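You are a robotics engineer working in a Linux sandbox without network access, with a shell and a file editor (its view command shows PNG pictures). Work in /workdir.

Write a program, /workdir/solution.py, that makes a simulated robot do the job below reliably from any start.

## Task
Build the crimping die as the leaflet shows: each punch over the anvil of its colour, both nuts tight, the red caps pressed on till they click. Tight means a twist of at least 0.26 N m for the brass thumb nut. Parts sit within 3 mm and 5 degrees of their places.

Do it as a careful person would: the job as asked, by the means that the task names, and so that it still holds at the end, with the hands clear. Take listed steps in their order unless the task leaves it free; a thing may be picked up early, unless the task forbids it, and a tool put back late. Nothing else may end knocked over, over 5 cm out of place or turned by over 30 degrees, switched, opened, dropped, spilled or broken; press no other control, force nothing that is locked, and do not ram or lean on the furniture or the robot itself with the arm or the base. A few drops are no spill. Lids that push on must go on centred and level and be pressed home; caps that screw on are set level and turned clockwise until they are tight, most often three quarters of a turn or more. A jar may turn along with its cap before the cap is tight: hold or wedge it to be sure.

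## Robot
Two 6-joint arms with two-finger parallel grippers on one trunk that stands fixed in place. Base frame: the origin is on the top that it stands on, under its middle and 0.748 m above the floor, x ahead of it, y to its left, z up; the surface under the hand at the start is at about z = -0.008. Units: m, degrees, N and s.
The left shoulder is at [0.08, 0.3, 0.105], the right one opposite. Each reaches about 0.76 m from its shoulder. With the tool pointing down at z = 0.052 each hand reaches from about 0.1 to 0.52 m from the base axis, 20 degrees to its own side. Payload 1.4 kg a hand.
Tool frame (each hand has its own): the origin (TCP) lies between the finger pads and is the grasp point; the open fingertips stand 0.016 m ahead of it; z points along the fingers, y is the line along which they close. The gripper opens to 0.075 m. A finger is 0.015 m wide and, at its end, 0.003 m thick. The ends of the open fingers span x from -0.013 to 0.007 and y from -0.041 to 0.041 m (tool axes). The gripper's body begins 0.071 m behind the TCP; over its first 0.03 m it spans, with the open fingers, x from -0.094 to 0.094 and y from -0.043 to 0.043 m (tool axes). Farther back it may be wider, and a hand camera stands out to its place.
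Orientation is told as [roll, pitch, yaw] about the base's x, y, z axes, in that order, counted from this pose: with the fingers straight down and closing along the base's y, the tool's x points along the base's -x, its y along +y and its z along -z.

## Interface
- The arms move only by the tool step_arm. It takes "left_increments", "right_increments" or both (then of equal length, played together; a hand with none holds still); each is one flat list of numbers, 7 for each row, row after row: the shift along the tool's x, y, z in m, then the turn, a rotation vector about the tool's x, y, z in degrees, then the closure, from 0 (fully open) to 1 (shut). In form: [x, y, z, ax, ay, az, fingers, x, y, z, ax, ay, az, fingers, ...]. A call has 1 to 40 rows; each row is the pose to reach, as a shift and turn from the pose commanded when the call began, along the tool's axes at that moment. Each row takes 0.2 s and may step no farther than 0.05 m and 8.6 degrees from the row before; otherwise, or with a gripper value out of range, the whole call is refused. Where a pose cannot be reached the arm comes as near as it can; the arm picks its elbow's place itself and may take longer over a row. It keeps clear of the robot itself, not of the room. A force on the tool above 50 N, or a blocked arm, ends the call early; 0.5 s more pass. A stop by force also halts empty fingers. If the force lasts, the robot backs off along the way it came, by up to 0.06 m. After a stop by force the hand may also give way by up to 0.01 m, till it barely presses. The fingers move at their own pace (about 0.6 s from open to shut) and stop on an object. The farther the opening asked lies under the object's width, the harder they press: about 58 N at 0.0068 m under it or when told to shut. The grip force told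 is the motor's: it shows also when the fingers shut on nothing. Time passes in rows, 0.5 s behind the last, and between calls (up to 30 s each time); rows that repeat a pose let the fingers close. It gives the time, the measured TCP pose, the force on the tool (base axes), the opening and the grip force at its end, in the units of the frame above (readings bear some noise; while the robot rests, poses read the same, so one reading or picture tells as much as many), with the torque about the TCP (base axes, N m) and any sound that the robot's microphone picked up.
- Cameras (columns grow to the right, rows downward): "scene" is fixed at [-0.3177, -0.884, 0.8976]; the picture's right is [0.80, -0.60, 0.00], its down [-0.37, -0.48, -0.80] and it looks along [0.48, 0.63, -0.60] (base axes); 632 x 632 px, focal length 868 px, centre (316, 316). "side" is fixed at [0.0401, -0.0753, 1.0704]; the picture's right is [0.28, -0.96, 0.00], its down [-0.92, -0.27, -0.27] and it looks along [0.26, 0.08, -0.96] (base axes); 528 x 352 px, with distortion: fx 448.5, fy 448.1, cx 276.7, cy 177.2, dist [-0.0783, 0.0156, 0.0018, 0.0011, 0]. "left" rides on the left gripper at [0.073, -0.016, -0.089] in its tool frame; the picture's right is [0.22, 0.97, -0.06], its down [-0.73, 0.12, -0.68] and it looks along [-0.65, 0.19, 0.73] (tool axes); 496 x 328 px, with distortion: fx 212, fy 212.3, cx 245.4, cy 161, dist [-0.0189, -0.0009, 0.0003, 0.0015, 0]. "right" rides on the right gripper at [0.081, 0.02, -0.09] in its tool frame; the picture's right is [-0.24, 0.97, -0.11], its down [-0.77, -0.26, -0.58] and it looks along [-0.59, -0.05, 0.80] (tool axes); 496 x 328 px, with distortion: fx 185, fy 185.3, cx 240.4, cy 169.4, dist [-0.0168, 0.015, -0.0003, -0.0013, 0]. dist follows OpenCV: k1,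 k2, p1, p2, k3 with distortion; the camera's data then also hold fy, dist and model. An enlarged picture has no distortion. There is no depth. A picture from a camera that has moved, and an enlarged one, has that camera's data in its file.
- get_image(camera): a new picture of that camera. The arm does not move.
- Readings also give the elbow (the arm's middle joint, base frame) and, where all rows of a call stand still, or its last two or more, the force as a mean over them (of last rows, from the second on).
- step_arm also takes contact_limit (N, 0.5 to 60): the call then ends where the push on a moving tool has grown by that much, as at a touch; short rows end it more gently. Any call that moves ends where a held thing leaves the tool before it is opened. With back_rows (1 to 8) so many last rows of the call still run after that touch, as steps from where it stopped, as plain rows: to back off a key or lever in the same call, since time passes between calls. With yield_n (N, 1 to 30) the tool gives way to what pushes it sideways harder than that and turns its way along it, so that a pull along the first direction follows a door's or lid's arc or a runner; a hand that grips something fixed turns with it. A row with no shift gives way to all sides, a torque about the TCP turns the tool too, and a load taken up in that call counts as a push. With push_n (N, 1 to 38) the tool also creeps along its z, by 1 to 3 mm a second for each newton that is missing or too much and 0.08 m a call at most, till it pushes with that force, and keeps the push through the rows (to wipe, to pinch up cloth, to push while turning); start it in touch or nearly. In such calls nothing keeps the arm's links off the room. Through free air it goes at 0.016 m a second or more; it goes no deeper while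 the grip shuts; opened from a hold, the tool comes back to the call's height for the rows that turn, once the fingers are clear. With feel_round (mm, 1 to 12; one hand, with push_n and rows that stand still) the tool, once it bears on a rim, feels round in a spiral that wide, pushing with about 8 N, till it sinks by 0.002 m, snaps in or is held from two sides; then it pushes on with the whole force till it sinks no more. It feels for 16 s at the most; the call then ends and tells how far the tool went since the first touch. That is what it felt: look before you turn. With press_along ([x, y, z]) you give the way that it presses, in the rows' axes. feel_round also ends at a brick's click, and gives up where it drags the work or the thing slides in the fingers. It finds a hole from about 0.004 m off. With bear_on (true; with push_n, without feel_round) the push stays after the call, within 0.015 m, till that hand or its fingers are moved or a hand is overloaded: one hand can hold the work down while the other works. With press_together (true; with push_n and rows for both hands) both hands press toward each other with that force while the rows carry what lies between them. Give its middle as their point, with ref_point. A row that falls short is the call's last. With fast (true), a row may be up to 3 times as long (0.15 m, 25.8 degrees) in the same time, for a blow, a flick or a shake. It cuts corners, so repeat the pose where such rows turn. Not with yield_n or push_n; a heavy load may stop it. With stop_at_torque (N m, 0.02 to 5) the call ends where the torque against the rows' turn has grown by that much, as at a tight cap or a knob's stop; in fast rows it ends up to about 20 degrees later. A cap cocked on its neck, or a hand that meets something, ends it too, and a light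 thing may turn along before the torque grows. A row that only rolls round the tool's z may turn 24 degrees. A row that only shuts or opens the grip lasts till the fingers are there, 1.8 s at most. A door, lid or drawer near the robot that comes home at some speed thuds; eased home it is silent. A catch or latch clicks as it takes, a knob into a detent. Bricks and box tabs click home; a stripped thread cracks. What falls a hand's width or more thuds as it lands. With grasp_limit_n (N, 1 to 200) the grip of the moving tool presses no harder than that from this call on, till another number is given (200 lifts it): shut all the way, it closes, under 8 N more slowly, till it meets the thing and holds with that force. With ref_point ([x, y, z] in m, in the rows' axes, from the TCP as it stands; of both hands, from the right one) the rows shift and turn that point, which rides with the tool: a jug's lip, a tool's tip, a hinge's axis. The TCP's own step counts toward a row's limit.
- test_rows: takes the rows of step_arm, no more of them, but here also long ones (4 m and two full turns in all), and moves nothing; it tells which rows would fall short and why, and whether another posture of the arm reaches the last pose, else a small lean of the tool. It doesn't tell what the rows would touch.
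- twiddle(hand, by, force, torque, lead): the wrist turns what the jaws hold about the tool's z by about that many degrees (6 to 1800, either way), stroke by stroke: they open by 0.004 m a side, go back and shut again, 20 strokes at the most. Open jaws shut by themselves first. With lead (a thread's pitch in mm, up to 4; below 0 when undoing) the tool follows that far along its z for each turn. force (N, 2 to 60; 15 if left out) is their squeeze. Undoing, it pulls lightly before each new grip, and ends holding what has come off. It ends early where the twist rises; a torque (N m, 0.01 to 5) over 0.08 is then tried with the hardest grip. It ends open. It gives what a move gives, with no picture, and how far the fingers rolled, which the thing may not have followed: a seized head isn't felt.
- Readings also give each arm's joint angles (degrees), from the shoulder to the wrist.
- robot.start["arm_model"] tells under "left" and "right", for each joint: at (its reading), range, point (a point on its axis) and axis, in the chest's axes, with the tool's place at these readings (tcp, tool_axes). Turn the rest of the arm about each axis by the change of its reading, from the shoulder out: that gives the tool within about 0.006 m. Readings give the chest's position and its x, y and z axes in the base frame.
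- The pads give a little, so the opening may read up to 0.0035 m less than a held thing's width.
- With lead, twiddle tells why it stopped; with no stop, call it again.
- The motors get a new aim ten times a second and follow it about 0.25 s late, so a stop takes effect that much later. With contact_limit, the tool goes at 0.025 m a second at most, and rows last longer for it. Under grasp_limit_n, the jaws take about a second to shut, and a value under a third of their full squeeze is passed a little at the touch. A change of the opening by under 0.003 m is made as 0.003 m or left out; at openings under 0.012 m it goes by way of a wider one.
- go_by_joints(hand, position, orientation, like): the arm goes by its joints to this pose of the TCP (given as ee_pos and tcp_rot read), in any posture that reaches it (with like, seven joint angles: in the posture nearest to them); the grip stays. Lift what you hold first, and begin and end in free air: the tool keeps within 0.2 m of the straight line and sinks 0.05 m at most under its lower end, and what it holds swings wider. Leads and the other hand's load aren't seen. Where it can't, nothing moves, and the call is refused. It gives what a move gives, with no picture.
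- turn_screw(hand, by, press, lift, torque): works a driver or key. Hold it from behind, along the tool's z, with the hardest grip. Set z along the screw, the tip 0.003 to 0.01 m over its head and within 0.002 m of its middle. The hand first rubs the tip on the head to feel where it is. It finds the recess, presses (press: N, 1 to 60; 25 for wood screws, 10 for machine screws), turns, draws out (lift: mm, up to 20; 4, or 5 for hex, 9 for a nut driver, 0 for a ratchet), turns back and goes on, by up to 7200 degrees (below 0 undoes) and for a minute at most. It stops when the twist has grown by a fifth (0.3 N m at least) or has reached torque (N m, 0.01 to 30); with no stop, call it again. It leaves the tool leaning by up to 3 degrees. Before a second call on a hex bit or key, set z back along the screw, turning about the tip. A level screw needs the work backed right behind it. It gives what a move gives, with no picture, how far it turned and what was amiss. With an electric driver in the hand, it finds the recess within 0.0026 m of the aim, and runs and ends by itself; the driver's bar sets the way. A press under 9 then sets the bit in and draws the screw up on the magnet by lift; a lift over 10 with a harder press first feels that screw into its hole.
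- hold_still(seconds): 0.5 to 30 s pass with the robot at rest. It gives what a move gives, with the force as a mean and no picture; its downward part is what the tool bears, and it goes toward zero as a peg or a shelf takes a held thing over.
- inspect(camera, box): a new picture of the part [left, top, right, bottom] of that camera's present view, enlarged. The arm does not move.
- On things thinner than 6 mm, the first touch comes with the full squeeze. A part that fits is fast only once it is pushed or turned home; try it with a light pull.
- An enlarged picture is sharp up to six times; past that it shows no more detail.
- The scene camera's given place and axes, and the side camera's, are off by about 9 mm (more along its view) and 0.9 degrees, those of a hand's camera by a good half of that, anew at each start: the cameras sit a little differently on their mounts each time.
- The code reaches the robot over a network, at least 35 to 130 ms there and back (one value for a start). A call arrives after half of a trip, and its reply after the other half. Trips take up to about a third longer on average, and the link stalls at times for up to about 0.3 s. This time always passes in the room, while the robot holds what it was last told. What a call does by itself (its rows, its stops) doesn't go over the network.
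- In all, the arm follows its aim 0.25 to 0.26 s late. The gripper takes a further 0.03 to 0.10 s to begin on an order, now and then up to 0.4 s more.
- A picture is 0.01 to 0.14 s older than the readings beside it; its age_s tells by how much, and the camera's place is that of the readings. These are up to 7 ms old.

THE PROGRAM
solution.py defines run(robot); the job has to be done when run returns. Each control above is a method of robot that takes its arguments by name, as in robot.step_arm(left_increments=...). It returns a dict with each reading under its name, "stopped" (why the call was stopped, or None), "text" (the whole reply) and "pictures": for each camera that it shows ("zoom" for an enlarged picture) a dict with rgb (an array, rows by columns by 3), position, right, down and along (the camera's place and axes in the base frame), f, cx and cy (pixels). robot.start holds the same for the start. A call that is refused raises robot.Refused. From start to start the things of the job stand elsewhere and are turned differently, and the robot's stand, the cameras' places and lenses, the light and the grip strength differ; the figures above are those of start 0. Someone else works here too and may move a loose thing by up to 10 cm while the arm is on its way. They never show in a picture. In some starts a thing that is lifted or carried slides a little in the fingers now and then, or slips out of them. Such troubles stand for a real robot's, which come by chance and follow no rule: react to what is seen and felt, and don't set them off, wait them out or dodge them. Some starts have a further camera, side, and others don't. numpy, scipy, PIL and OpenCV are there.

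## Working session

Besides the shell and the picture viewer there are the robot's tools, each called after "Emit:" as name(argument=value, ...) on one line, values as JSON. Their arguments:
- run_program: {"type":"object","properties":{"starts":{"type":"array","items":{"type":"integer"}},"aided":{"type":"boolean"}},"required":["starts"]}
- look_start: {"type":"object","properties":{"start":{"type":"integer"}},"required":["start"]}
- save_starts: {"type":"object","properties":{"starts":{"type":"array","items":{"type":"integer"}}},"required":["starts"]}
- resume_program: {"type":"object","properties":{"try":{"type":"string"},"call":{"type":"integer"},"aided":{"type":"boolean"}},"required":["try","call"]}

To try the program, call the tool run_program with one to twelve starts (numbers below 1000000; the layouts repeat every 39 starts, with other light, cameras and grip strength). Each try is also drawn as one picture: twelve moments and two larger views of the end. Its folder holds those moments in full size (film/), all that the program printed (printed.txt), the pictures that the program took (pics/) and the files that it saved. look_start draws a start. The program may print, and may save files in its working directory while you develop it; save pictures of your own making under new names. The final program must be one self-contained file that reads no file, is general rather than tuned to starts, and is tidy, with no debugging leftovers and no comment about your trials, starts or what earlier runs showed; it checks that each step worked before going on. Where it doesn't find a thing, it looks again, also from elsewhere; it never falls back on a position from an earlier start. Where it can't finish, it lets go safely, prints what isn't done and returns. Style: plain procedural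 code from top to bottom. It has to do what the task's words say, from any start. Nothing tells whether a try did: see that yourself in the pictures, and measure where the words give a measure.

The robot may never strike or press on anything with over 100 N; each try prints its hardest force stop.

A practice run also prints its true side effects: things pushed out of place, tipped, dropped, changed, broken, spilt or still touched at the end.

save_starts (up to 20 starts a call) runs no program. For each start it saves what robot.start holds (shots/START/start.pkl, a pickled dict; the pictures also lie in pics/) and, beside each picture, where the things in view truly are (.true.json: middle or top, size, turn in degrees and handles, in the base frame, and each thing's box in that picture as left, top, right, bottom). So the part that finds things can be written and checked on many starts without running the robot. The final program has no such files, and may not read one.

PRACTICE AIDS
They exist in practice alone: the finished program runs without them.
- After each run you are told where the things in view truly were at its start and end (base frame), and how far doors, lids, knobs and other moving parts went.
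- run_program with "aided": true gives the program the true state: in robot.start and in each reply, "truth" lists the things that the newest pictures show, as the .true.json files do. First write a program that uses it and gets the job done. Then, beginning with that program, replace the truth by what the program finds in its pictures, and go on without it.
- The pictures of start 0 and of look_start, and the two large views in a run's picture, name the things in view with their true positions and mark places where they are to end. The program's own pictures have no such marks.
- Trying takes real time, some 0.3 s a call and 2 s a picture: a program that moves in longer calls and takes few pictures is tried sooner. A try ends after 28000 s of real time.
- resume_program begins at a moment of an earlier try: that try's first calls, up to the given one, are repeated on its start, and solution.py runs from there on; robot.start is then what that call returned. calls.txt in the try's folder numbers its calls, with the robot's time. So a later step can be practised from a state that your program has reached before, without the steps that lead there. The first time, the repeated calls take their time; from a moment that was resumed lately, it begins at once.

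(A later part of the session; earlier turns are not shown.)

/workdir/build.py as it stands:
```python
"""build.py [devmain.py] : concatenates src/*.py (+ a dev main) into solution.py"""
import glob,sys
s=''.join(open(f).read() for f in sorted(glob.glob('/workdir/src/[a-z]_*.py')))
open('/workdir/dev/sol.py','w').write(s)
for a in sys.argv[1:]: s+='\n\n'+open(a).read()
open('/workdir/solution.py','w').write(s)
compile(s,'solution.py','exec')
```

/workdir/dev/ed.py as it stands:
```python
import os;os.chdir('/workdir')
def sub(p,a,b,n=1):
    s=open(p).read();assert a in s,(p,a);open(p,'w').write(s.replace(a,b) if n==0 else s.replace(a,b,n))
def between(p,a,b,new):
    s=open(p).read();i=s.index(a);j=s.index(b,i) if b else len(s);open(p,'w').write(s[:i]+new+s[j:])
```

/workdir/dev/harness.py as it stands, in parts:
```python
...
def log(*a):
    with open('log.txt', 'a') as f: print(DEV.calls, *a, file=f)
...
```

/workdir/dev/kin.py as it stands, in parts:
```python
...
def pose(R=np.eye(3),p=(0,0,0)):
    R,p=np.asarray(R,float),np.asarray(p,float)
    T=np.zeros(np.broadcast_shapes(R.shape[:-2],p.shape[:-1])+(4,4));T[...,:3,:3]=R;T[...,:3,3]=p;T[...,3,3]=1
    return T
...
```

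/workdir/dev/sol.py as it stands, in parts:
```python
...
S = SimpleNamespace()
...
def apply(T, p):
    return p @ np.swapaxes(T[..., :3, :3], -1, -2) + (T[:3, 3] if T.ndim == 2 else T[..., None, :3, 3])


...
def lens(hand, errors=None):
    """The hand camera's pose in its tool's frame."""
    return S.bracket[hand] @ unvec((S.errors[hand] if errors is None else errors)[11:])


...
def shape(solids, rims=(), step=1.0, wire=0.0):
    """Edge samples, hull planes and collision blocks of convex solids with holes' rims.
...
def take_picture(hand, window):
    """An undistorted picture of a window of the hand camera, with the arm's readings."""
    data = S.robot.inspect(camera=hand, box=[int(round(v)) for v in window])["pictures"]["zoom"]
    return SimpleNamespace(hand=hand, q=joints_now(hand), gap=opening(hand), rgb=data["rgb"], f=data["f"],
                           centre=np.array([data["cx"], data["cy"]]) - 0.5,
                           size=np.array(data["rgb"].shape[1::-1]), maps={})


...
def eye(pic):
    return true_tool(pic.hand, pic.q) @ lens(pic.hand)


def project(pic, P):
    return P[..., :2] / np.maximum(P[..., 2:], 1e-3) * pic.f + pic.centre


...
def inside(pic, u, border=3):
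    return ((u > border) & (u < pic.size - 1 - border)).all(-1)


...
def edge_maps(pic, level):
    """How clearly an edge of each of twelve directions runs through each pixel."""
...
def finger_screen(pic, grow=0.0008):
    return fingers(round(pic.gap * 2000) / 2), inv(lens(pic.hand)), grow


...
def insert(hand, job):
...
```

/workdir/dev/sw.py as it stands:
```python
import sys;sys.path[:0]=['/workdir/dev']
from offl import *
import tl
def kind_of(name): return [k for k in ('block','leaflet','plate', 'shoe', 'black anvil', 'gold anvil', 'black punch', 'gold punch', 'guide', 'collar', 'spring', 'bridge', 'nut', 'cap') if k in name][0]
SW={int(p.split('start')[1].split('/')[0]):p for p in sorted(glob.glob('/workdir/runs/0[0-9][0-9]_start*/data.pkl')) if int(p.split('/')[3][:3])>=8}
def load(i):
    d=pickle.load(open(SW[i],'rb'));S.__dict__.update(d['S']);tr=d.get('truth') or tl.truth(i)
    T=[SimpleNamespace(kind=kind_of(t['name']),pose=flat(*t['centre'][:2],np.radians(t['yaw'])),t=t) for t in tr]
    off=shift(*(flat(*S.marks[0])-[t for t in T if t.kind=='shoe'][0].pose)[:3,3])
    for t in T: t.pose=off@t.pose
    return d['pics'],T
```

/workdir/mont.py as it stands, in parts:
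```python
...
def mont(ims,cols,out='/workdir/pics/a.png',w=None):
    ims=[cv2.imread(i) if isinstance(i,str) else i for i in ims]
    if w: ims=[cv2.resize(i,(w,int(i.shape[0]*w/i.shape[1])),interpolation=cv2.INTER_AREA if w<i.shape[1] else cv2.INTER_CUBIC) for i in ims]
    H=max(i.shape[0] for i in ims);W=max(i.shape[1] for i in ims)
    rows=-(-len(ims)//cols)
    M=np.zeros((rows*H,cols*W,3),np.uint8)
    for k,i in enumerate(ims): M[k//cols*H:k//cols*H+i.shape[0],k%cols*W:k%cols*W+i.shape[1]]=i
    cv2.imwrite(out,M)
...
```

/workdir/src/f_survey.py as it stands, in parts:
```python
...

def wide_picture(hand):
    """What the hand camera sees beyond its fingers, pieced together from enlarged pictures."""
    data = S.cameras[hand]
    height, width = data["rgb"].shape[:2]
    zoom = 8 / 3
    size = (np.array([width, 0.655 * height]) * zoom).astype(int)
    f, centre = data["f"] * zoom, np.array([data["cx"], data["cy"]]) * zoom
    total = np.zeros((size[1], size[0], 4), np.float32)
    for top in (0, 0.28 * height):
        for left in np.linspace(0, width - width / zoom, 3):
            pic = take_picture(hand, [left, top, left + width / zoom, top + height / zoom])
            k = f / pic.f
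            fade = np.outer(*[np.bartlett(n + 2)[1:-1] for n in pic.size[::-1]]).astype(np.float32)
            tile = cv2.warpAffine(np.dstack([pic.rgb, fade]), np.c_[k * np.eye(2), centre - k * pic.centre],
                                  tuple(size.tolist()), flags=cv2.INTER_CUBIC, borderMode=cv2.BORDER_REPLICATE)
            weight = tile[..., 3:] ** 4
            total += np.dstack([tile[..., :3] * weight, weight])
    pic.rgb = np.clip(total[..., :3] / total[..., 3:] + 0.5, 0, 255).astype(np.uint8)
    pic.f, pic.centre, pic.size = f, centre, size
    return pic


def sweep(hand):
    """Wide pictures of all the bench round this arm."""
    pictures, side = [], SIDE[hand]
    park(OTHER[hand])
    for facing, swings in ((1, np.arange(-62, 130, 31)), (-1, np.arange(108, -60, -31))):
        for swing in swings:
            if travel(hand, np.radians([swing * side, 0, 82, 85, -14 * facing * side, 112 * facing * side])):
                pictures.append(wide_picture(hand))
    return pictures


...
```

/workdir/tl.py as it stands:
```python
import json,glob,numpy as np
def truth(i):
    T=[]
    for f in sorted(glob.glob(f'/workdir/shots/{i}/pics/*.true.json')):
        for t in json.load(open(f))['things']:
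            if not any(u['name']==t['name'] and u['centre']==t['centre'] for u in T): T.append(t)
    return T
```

View /workdir/pics/a.png

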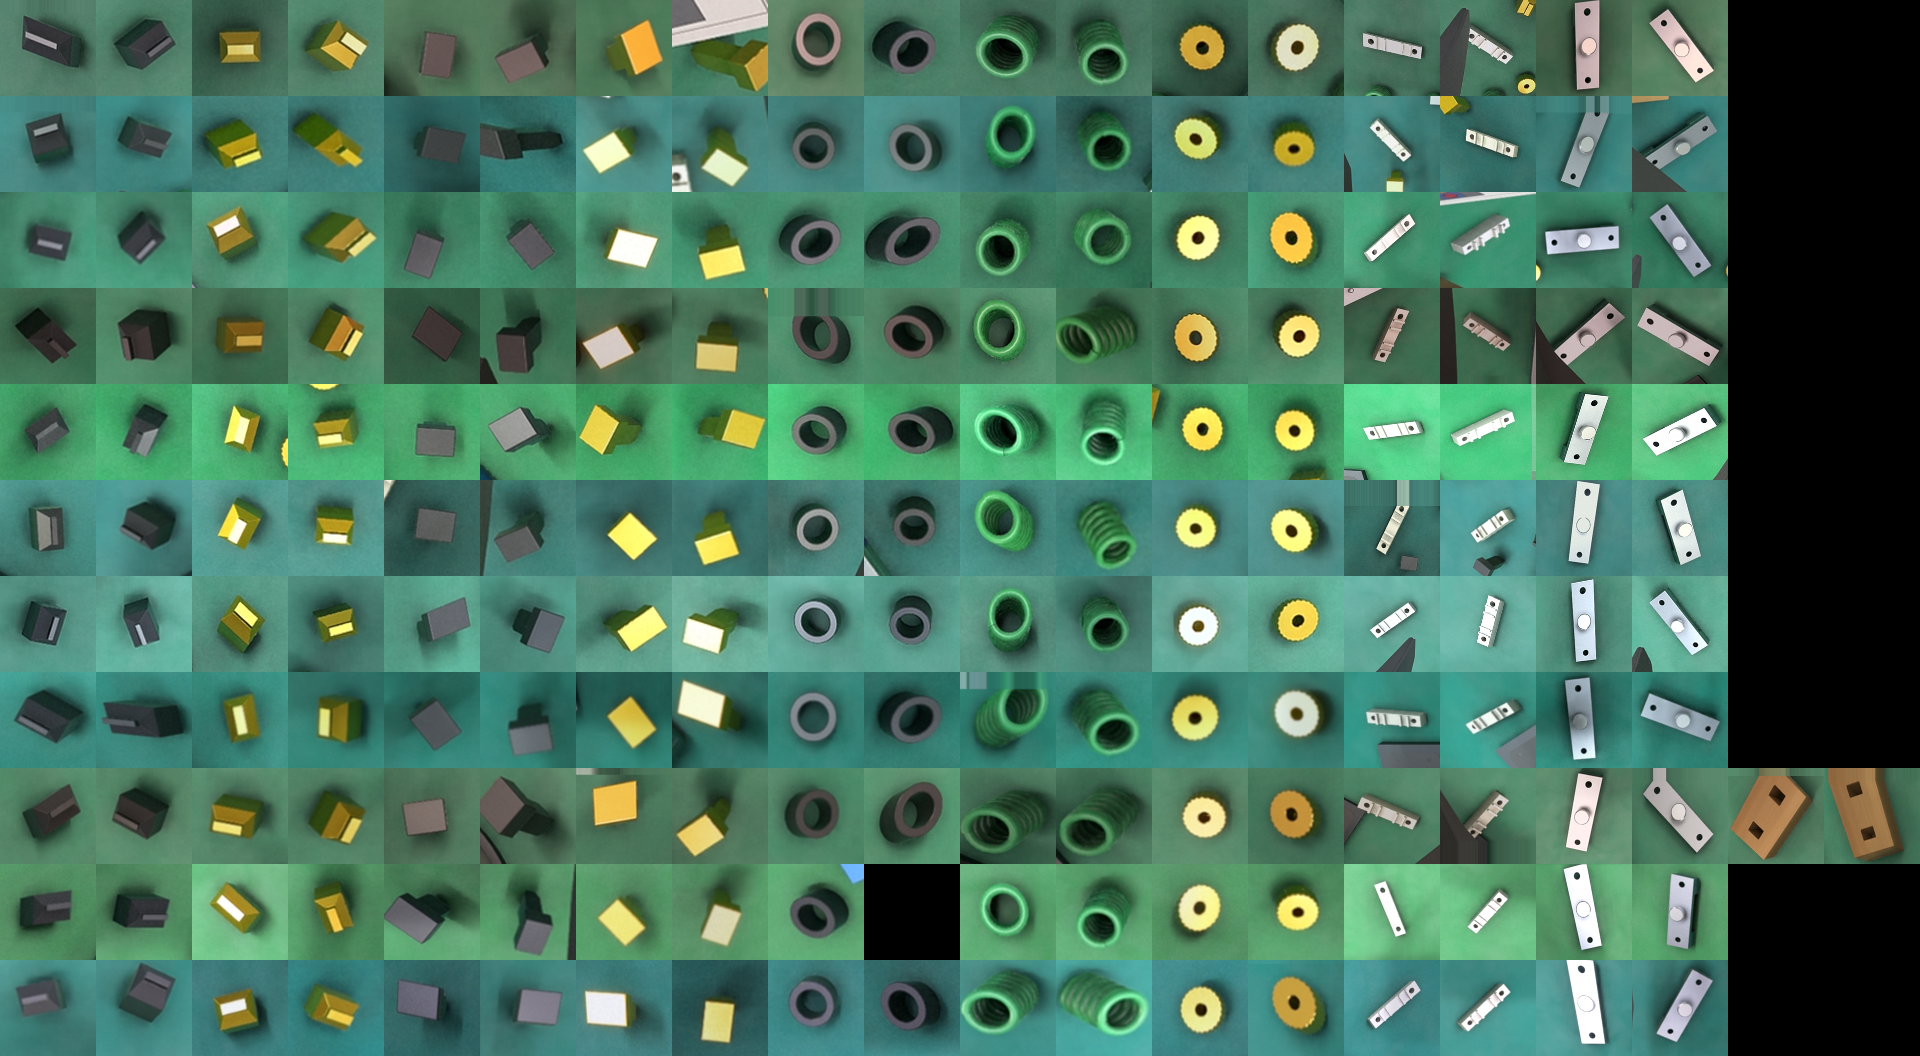

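```bash
cd /workdir; cat > /tmp/a.py <<'E'
import sys;sys.path[:0]=['/workdir/dev']
from sw import *
ims=[]
for i in SW:
    pics,T=load(i)
    p=max(pics,key=lambda p:sum(inside(p,project(p,apply(inv(eye(p)),t.pose[:3,3])),30) and norm((eye(p)-t.pose)[:2,3])<.25 for t in T))
    L=np.log(cv2.GaussianBlur(p.rgb.astype(np.float32),(0,0),1)+4);c=L[...,[0,2]]-L[...,1:2]
    g=(c[...,0]<-.2)&(c[...,1]<.15);b=np.median(c[g],0)
    u=project(p,apply(inv(lens(p.hand)),np.array([[0.004,g_*0.043,-0.012] for g_ in(-1,1)]))).astype(int)
    print(i,b,np.percentile(c[g],[2,98],axis=0).T.ravel(),np.median(p.rgb[g],0),eye(p)[2,3].round(2),[c[min(y,p.size[1]-1),x] for x,y in u])
    d=c-b;im=np.dstack([128+250*d[...,1],128-0*d[...,0],128+250*d[...,0]]).clip(0,255).astype(np.uint8)
    e=edge_maps(p,0).max(0)[1:-1,1:-1];im[e>.22]=0
    ims.append(im)
mont(ims,3,w=660)
E
python3 /tmp/a.py
```

```text
0 [-0.49 -0.2 ] [-0.59 -0.35 -0.24 -0.14] [ 67. 113.  91.] 0.36 [array([0.01, 0.02], dtype=float32), array([0.02, 0.03], dtype=float32)]
11 [-0.68 -0.05] [-0.81 -0.26 -0.12 -0.03] [ 64. 133. 127.] 0.37 [array([-0.05, -0.05], dtype=float32), array([-0.07, -0.05], dtype=float32)]
17 [-0.7  -0.25] [-0.86 -0.38 -0.3  -0.13] [ 77. 159. 124.] 0.38 [array([0.02, 0.01], dtype=float32), array([0.03, 0.02], dtype=float32)]
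9 [-0.49 -0.28] [-0.62 -0.33 -0.31 -0.23] [ 62. 105.  78.] 0.37 [array([ 0.18, -0.05], dtype=float32), array([ 0.14, -0.04], dtype=float32)]
1 [-0.85 -0.41] [-1.05 -0.24 -0.47 -0.11] [ 73. 181. 118.] 0.36 [array([-0.06, -0.03], dtype=float32), array([-0.07, -0.06], dtype=float32)]
2 [-0.63 -0.07] [-0.76 -0.27 -0.16 -0.04] [ 70. 140. 131.] 0.37 [array([-0.01, -0.05], dtype=float32), array([-0.04, -0.06], dtype=float32)]
3 [-0.57 -0.1 ] [-0.68 -0.25 -0.13 -0.04] [ 96. 173. 156.] 0.36 [array([-0.07,  0.03], dtype=float32), array([-0.09,  0.03], dtype=float32)]
4 [-0.9 -0.1] [-1.06 -0.25 -0.15 -0.02] [ 43. 111. 100.] 0.37 [array([-0.08,  0.02], dtype=float32), array([-0.09,  0.02], dtype=float32)]
5 [-0.48 -0.24] [-0.6  -0.36 -0.28 -0.21] [ 78. 131. 101.] 0.37 [array([ 0.05, -0.07], dtype=float32), array([ 0.06, -0.06], dtype=float32)]
6 [-0.58 -0.37] [-0.7  -0.39 -0.44 -0.12] [ 91. 167. 114.] 0.36 [array([-0.02,  0.03], dtype=float32), array([0.  , 0.04], dtype=float32)]
7 [-0.58 -0.31] [-0.69 -0.27 -0.37 -0.11] [ 74. 135.  98.] 0.37 [array([-0.06,  0.02], dtype=float32), array([-0.06,  0.02], dtype=float32)]
8 [-0.73 -0.05] [-0.9  -0.27 -0.08  0.01] [ 66. 145. 139.] 0.37 [array([0.  , 0.06], dtype=float32), array([0.01, 0.06], dtype=float32)]
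```

View /workdir/pics/a.png

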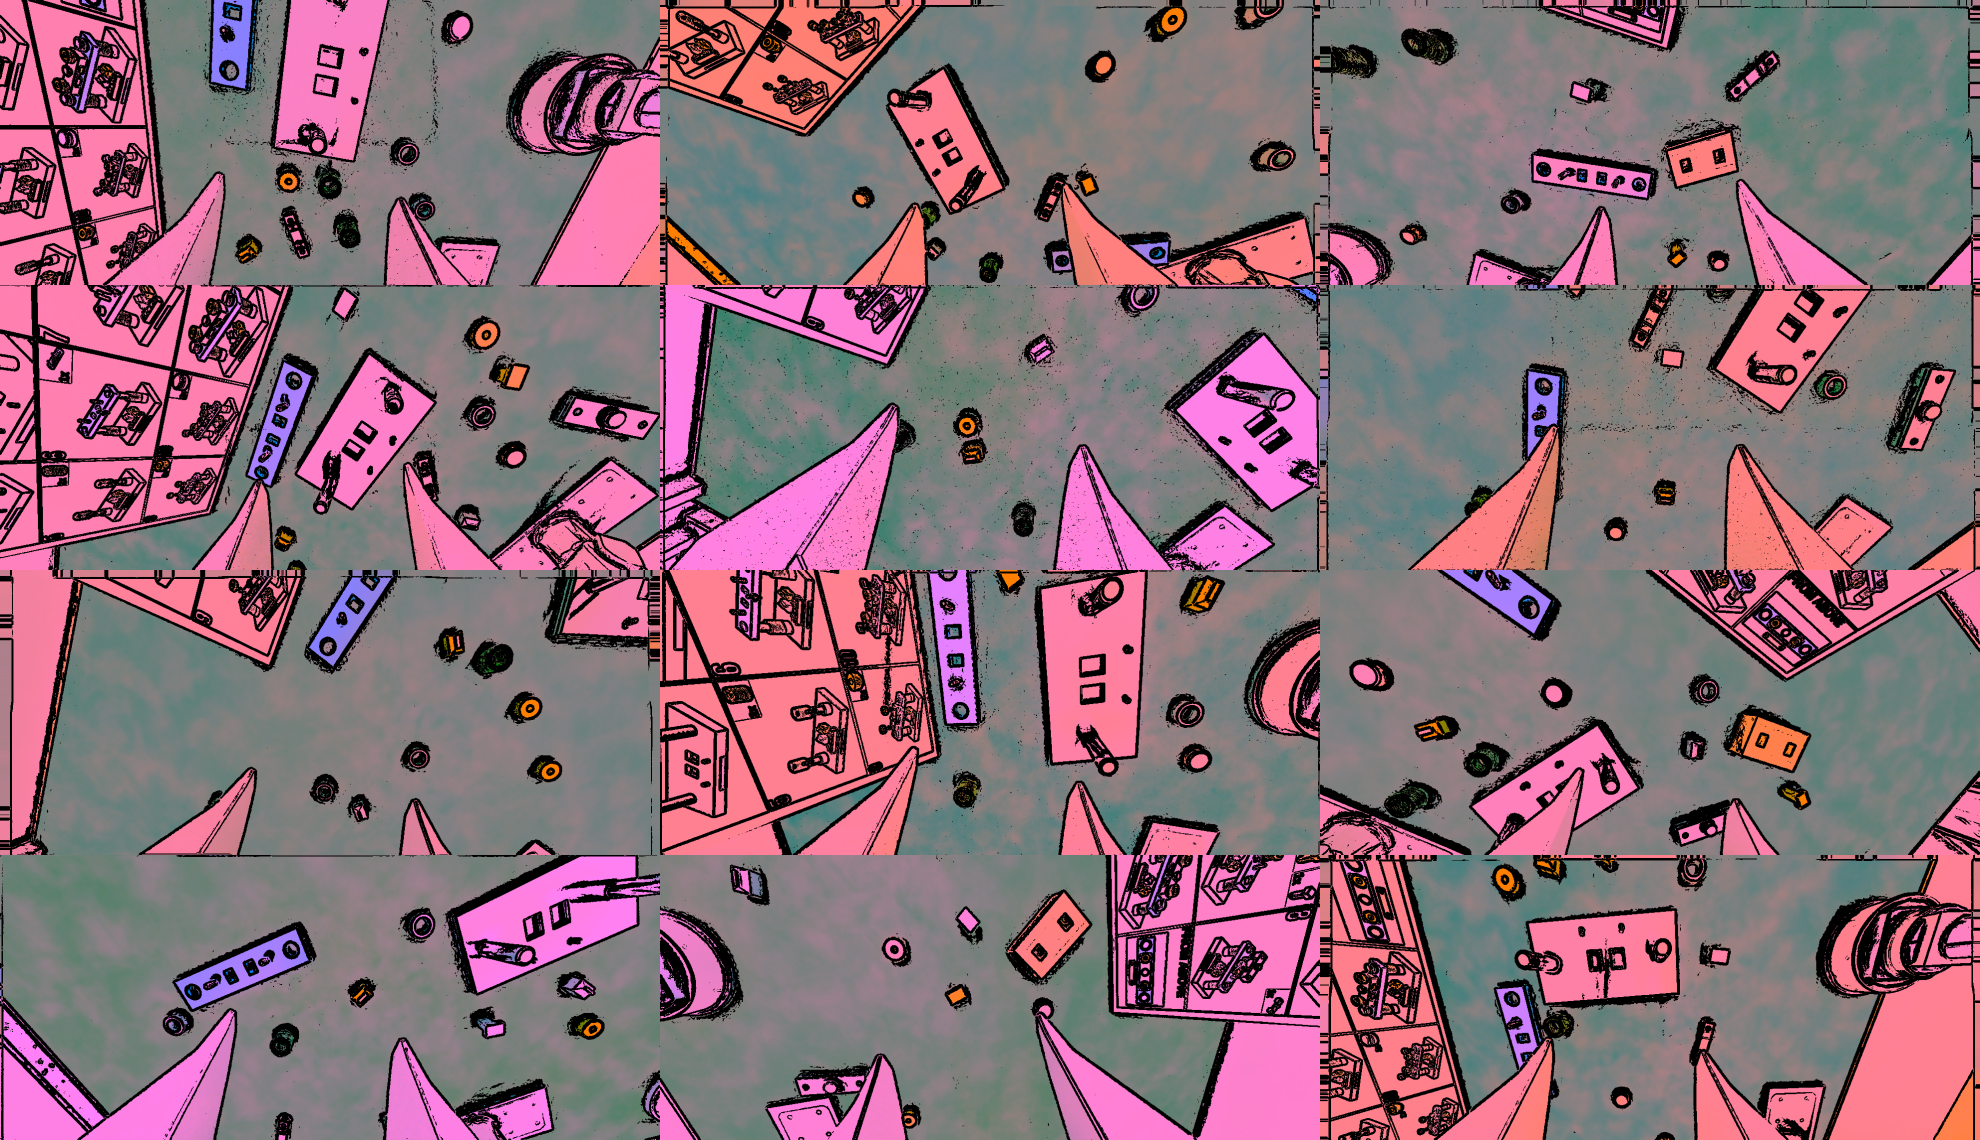

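```bash
cd /workdir; cat > /tmp/e.py <<'E'
import sys;sys.path.insert(0,'/workdir/dev')
from ed import *
between('src/f_survey.py','def wide_picture','def sweep','''GREEN, GREY, GLARE, YELLOW, RED, BLUE, COIL, UNSEEN = range(8)
KINDS_BY_HUE = {(GREY,): ("black anvil", "black punch", "collar"), (GREY, GLARE): ("shoe", "guide", "bridge"),
                (YELLOW, GLARE): ("gold anvil", "gold punch", "nut"), (YELLOW,): ("block",),
                (RED,): ("cap",), (BLUE,): ("plate",), (COIL,): ("spring",)}
HUES = {kind: hue for hue, kinds in KINDS_BY_HUE.items() for kind in kinds}


def wide_picture(hand):
    """What the hand camera sees beyond its fingers, pieced together from enlarged pictures."""
    height, width = S.cameras[hand]["rgb"].shape[:2]
    tiles = [take_picture(hand, [left, top, left + 0.375 * width, top + 0.375 * height])
             for top in (0, 0.28 * height) for left in np.linspace(0, 0.625 * width, 3)]
    pic = SimpleNamespace(**vars(tiles[1]))
    first = np.array([-tile.centre * pic.f / tile.f for tile in tiles])
    last = np.array([(tile.size - 1 - tile.centre) * pic.f / tile.f for tile in tiles])
    pic.centre = -np.array([first[::3, 0].max(), first[:3, 1].max()])
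    pic.size = ([last[2::3, 0].min(), last[3:, 1].min()] + pic.centre).astype(int)
    total = 0
    for tile in tiles:
        k = pic.f / tile.f
        fade = np.outer(*[np.bartlett(n + 2)[1:-1] for n in tile.size[::-1]]).astype(np.float32)
        laid = cv2.warpAffine(np.dstack([tile.rgb, fade]), np.c_[k * np.eye(2), pic.centre - k * tile.centre],
                              tuple(pic.size.tolist()), flags=cv2.INTER_CUBIC, borderMode=cv2.BORDER_REPLICATE)
        weight = laid[..., 3:] ** 4
        total += np.dstack([laid[..., :3] * weight, weight])
    pic.rgb = np.clip(total[..., :3] / total[..., 3:] + 0.5, 0, 255).astype(np.uint8)
    return pic


def silhouette(pic, form, T):
    """The pixels that a shape covers when it stands at T in the camera's frame."""
    mask = np.zeros(pic.size[::-1], np.uint8)
    for corners in form.corners:
        u = np.clip(project(pic, apply(T, corners)), -9999, 9999)
        cv2.fillConvexPoly(mask, cv2.convexHull(np.round(u).astype(np.int32)), 1)
    return mask


def morph(mask, operation, size):
    return cv2.morphologyEx(mask.astype(np.uint8), operation, cv2.getStructuringElement(cv2.MORPH_ELLIPSE, (size, size)))


def hues(pic):
    """Each pixel's colour class. The springs are as green as the bench, but ridged."""
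    if "hues" not in pic.maps:
        smooth = cv2.GaussianBlur(pic.rgb.astype(np.float32), (0, 0), 1)
        red, green, blue = np.log(smooth + 4).transpose(2, 0, 1)
        r, b = red - green, blue - green
        hue = np.select([morph(silhouette(pic, *finger_screen(pic)[:2]), cv2.MORPH_DILATE, 15) > 0,
                         (r > 0.6) & (r > -1.5 * b), (b < -0.25) & (r - b > 0.3), smooth[..., :2].min(2) > 215,
                         (b > 0.2) & (r < -0.1), r < -0.25], [UNSEEN, RED, YELLOW, GLARE, BLUE, GREEN], GREY)
        ridges = abs(green - cv2.GaussianBlur(green, (0, 0), 3)) > 0.06
        ridges &= morph(hue == GREEN, cv2.MORPH_ERODE, 11) > 0
        hue[(morph(morph(ridges, cv2.MORPH_CLOSE, 17), cv2.MORPH_OPEN, 7) > 0) & (hue == GREEN)] = COIL
        pic.maps["hues"] = hue.astype(np.uint8)
    return pic.maps["hues"]


''')
sub('dev/sw.py',"    return d['pics'],T","""    if int(SW[i].split('/')[3][:3])<30:
        for p in d['pics']: p.rgb=p.rgb[20:-4,26:-26].copy();p.centre=p.centre-[26,20];p.size=np.array(p.rgb.shape[1::-1]);p.maps={}
    return d['pics'],T""")
E
python3 /tmp/e.py; python3 build.py; cat > /tmp/a.py <<'E'
import sys;sys.path[:0]=['/workdir/dev']
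from sw import *
ims=[]
pal=np.array([[40,110,40],[130,130,130],[255,255,255],[0,220,255],[0,0,255],[255,80,0],[255,0,255],[0,0,0]],np.uint8)
x,y=np.meshgrid(np.arange(.85,-.2,-.0028),np.arange(.9,-.9,-.0028),indexing='ij');G=np.dstack([x,y,0*x])
for i in SW:
    pics,T=load(i);votes=np.zeros(x.shape+(8,))
    for p in pics:
        P=apply(inv(eye(p)),G);u=project(p,P);h=cv2.remap(hues(p),*u.astype(np.float32).transpose(2,0,1),cv2.INTER_NEAREST,borderValue=UNSEEN)
        votes+=np.eye(8)[h]/norm(P,axis=2)[...,None]**8
    votes[...,7]=1e-9;im=pal[votes.argmax(2)]
    for a in (.5,.6,.7): im[int((.85-a)/.0028),::4]=0
    ims.append(im)
mont(ims,3)
E
time python3 /tmp/a.py
```

```text
real	0m19.749s
user	0m19.691s
sys	0m0.356s
```

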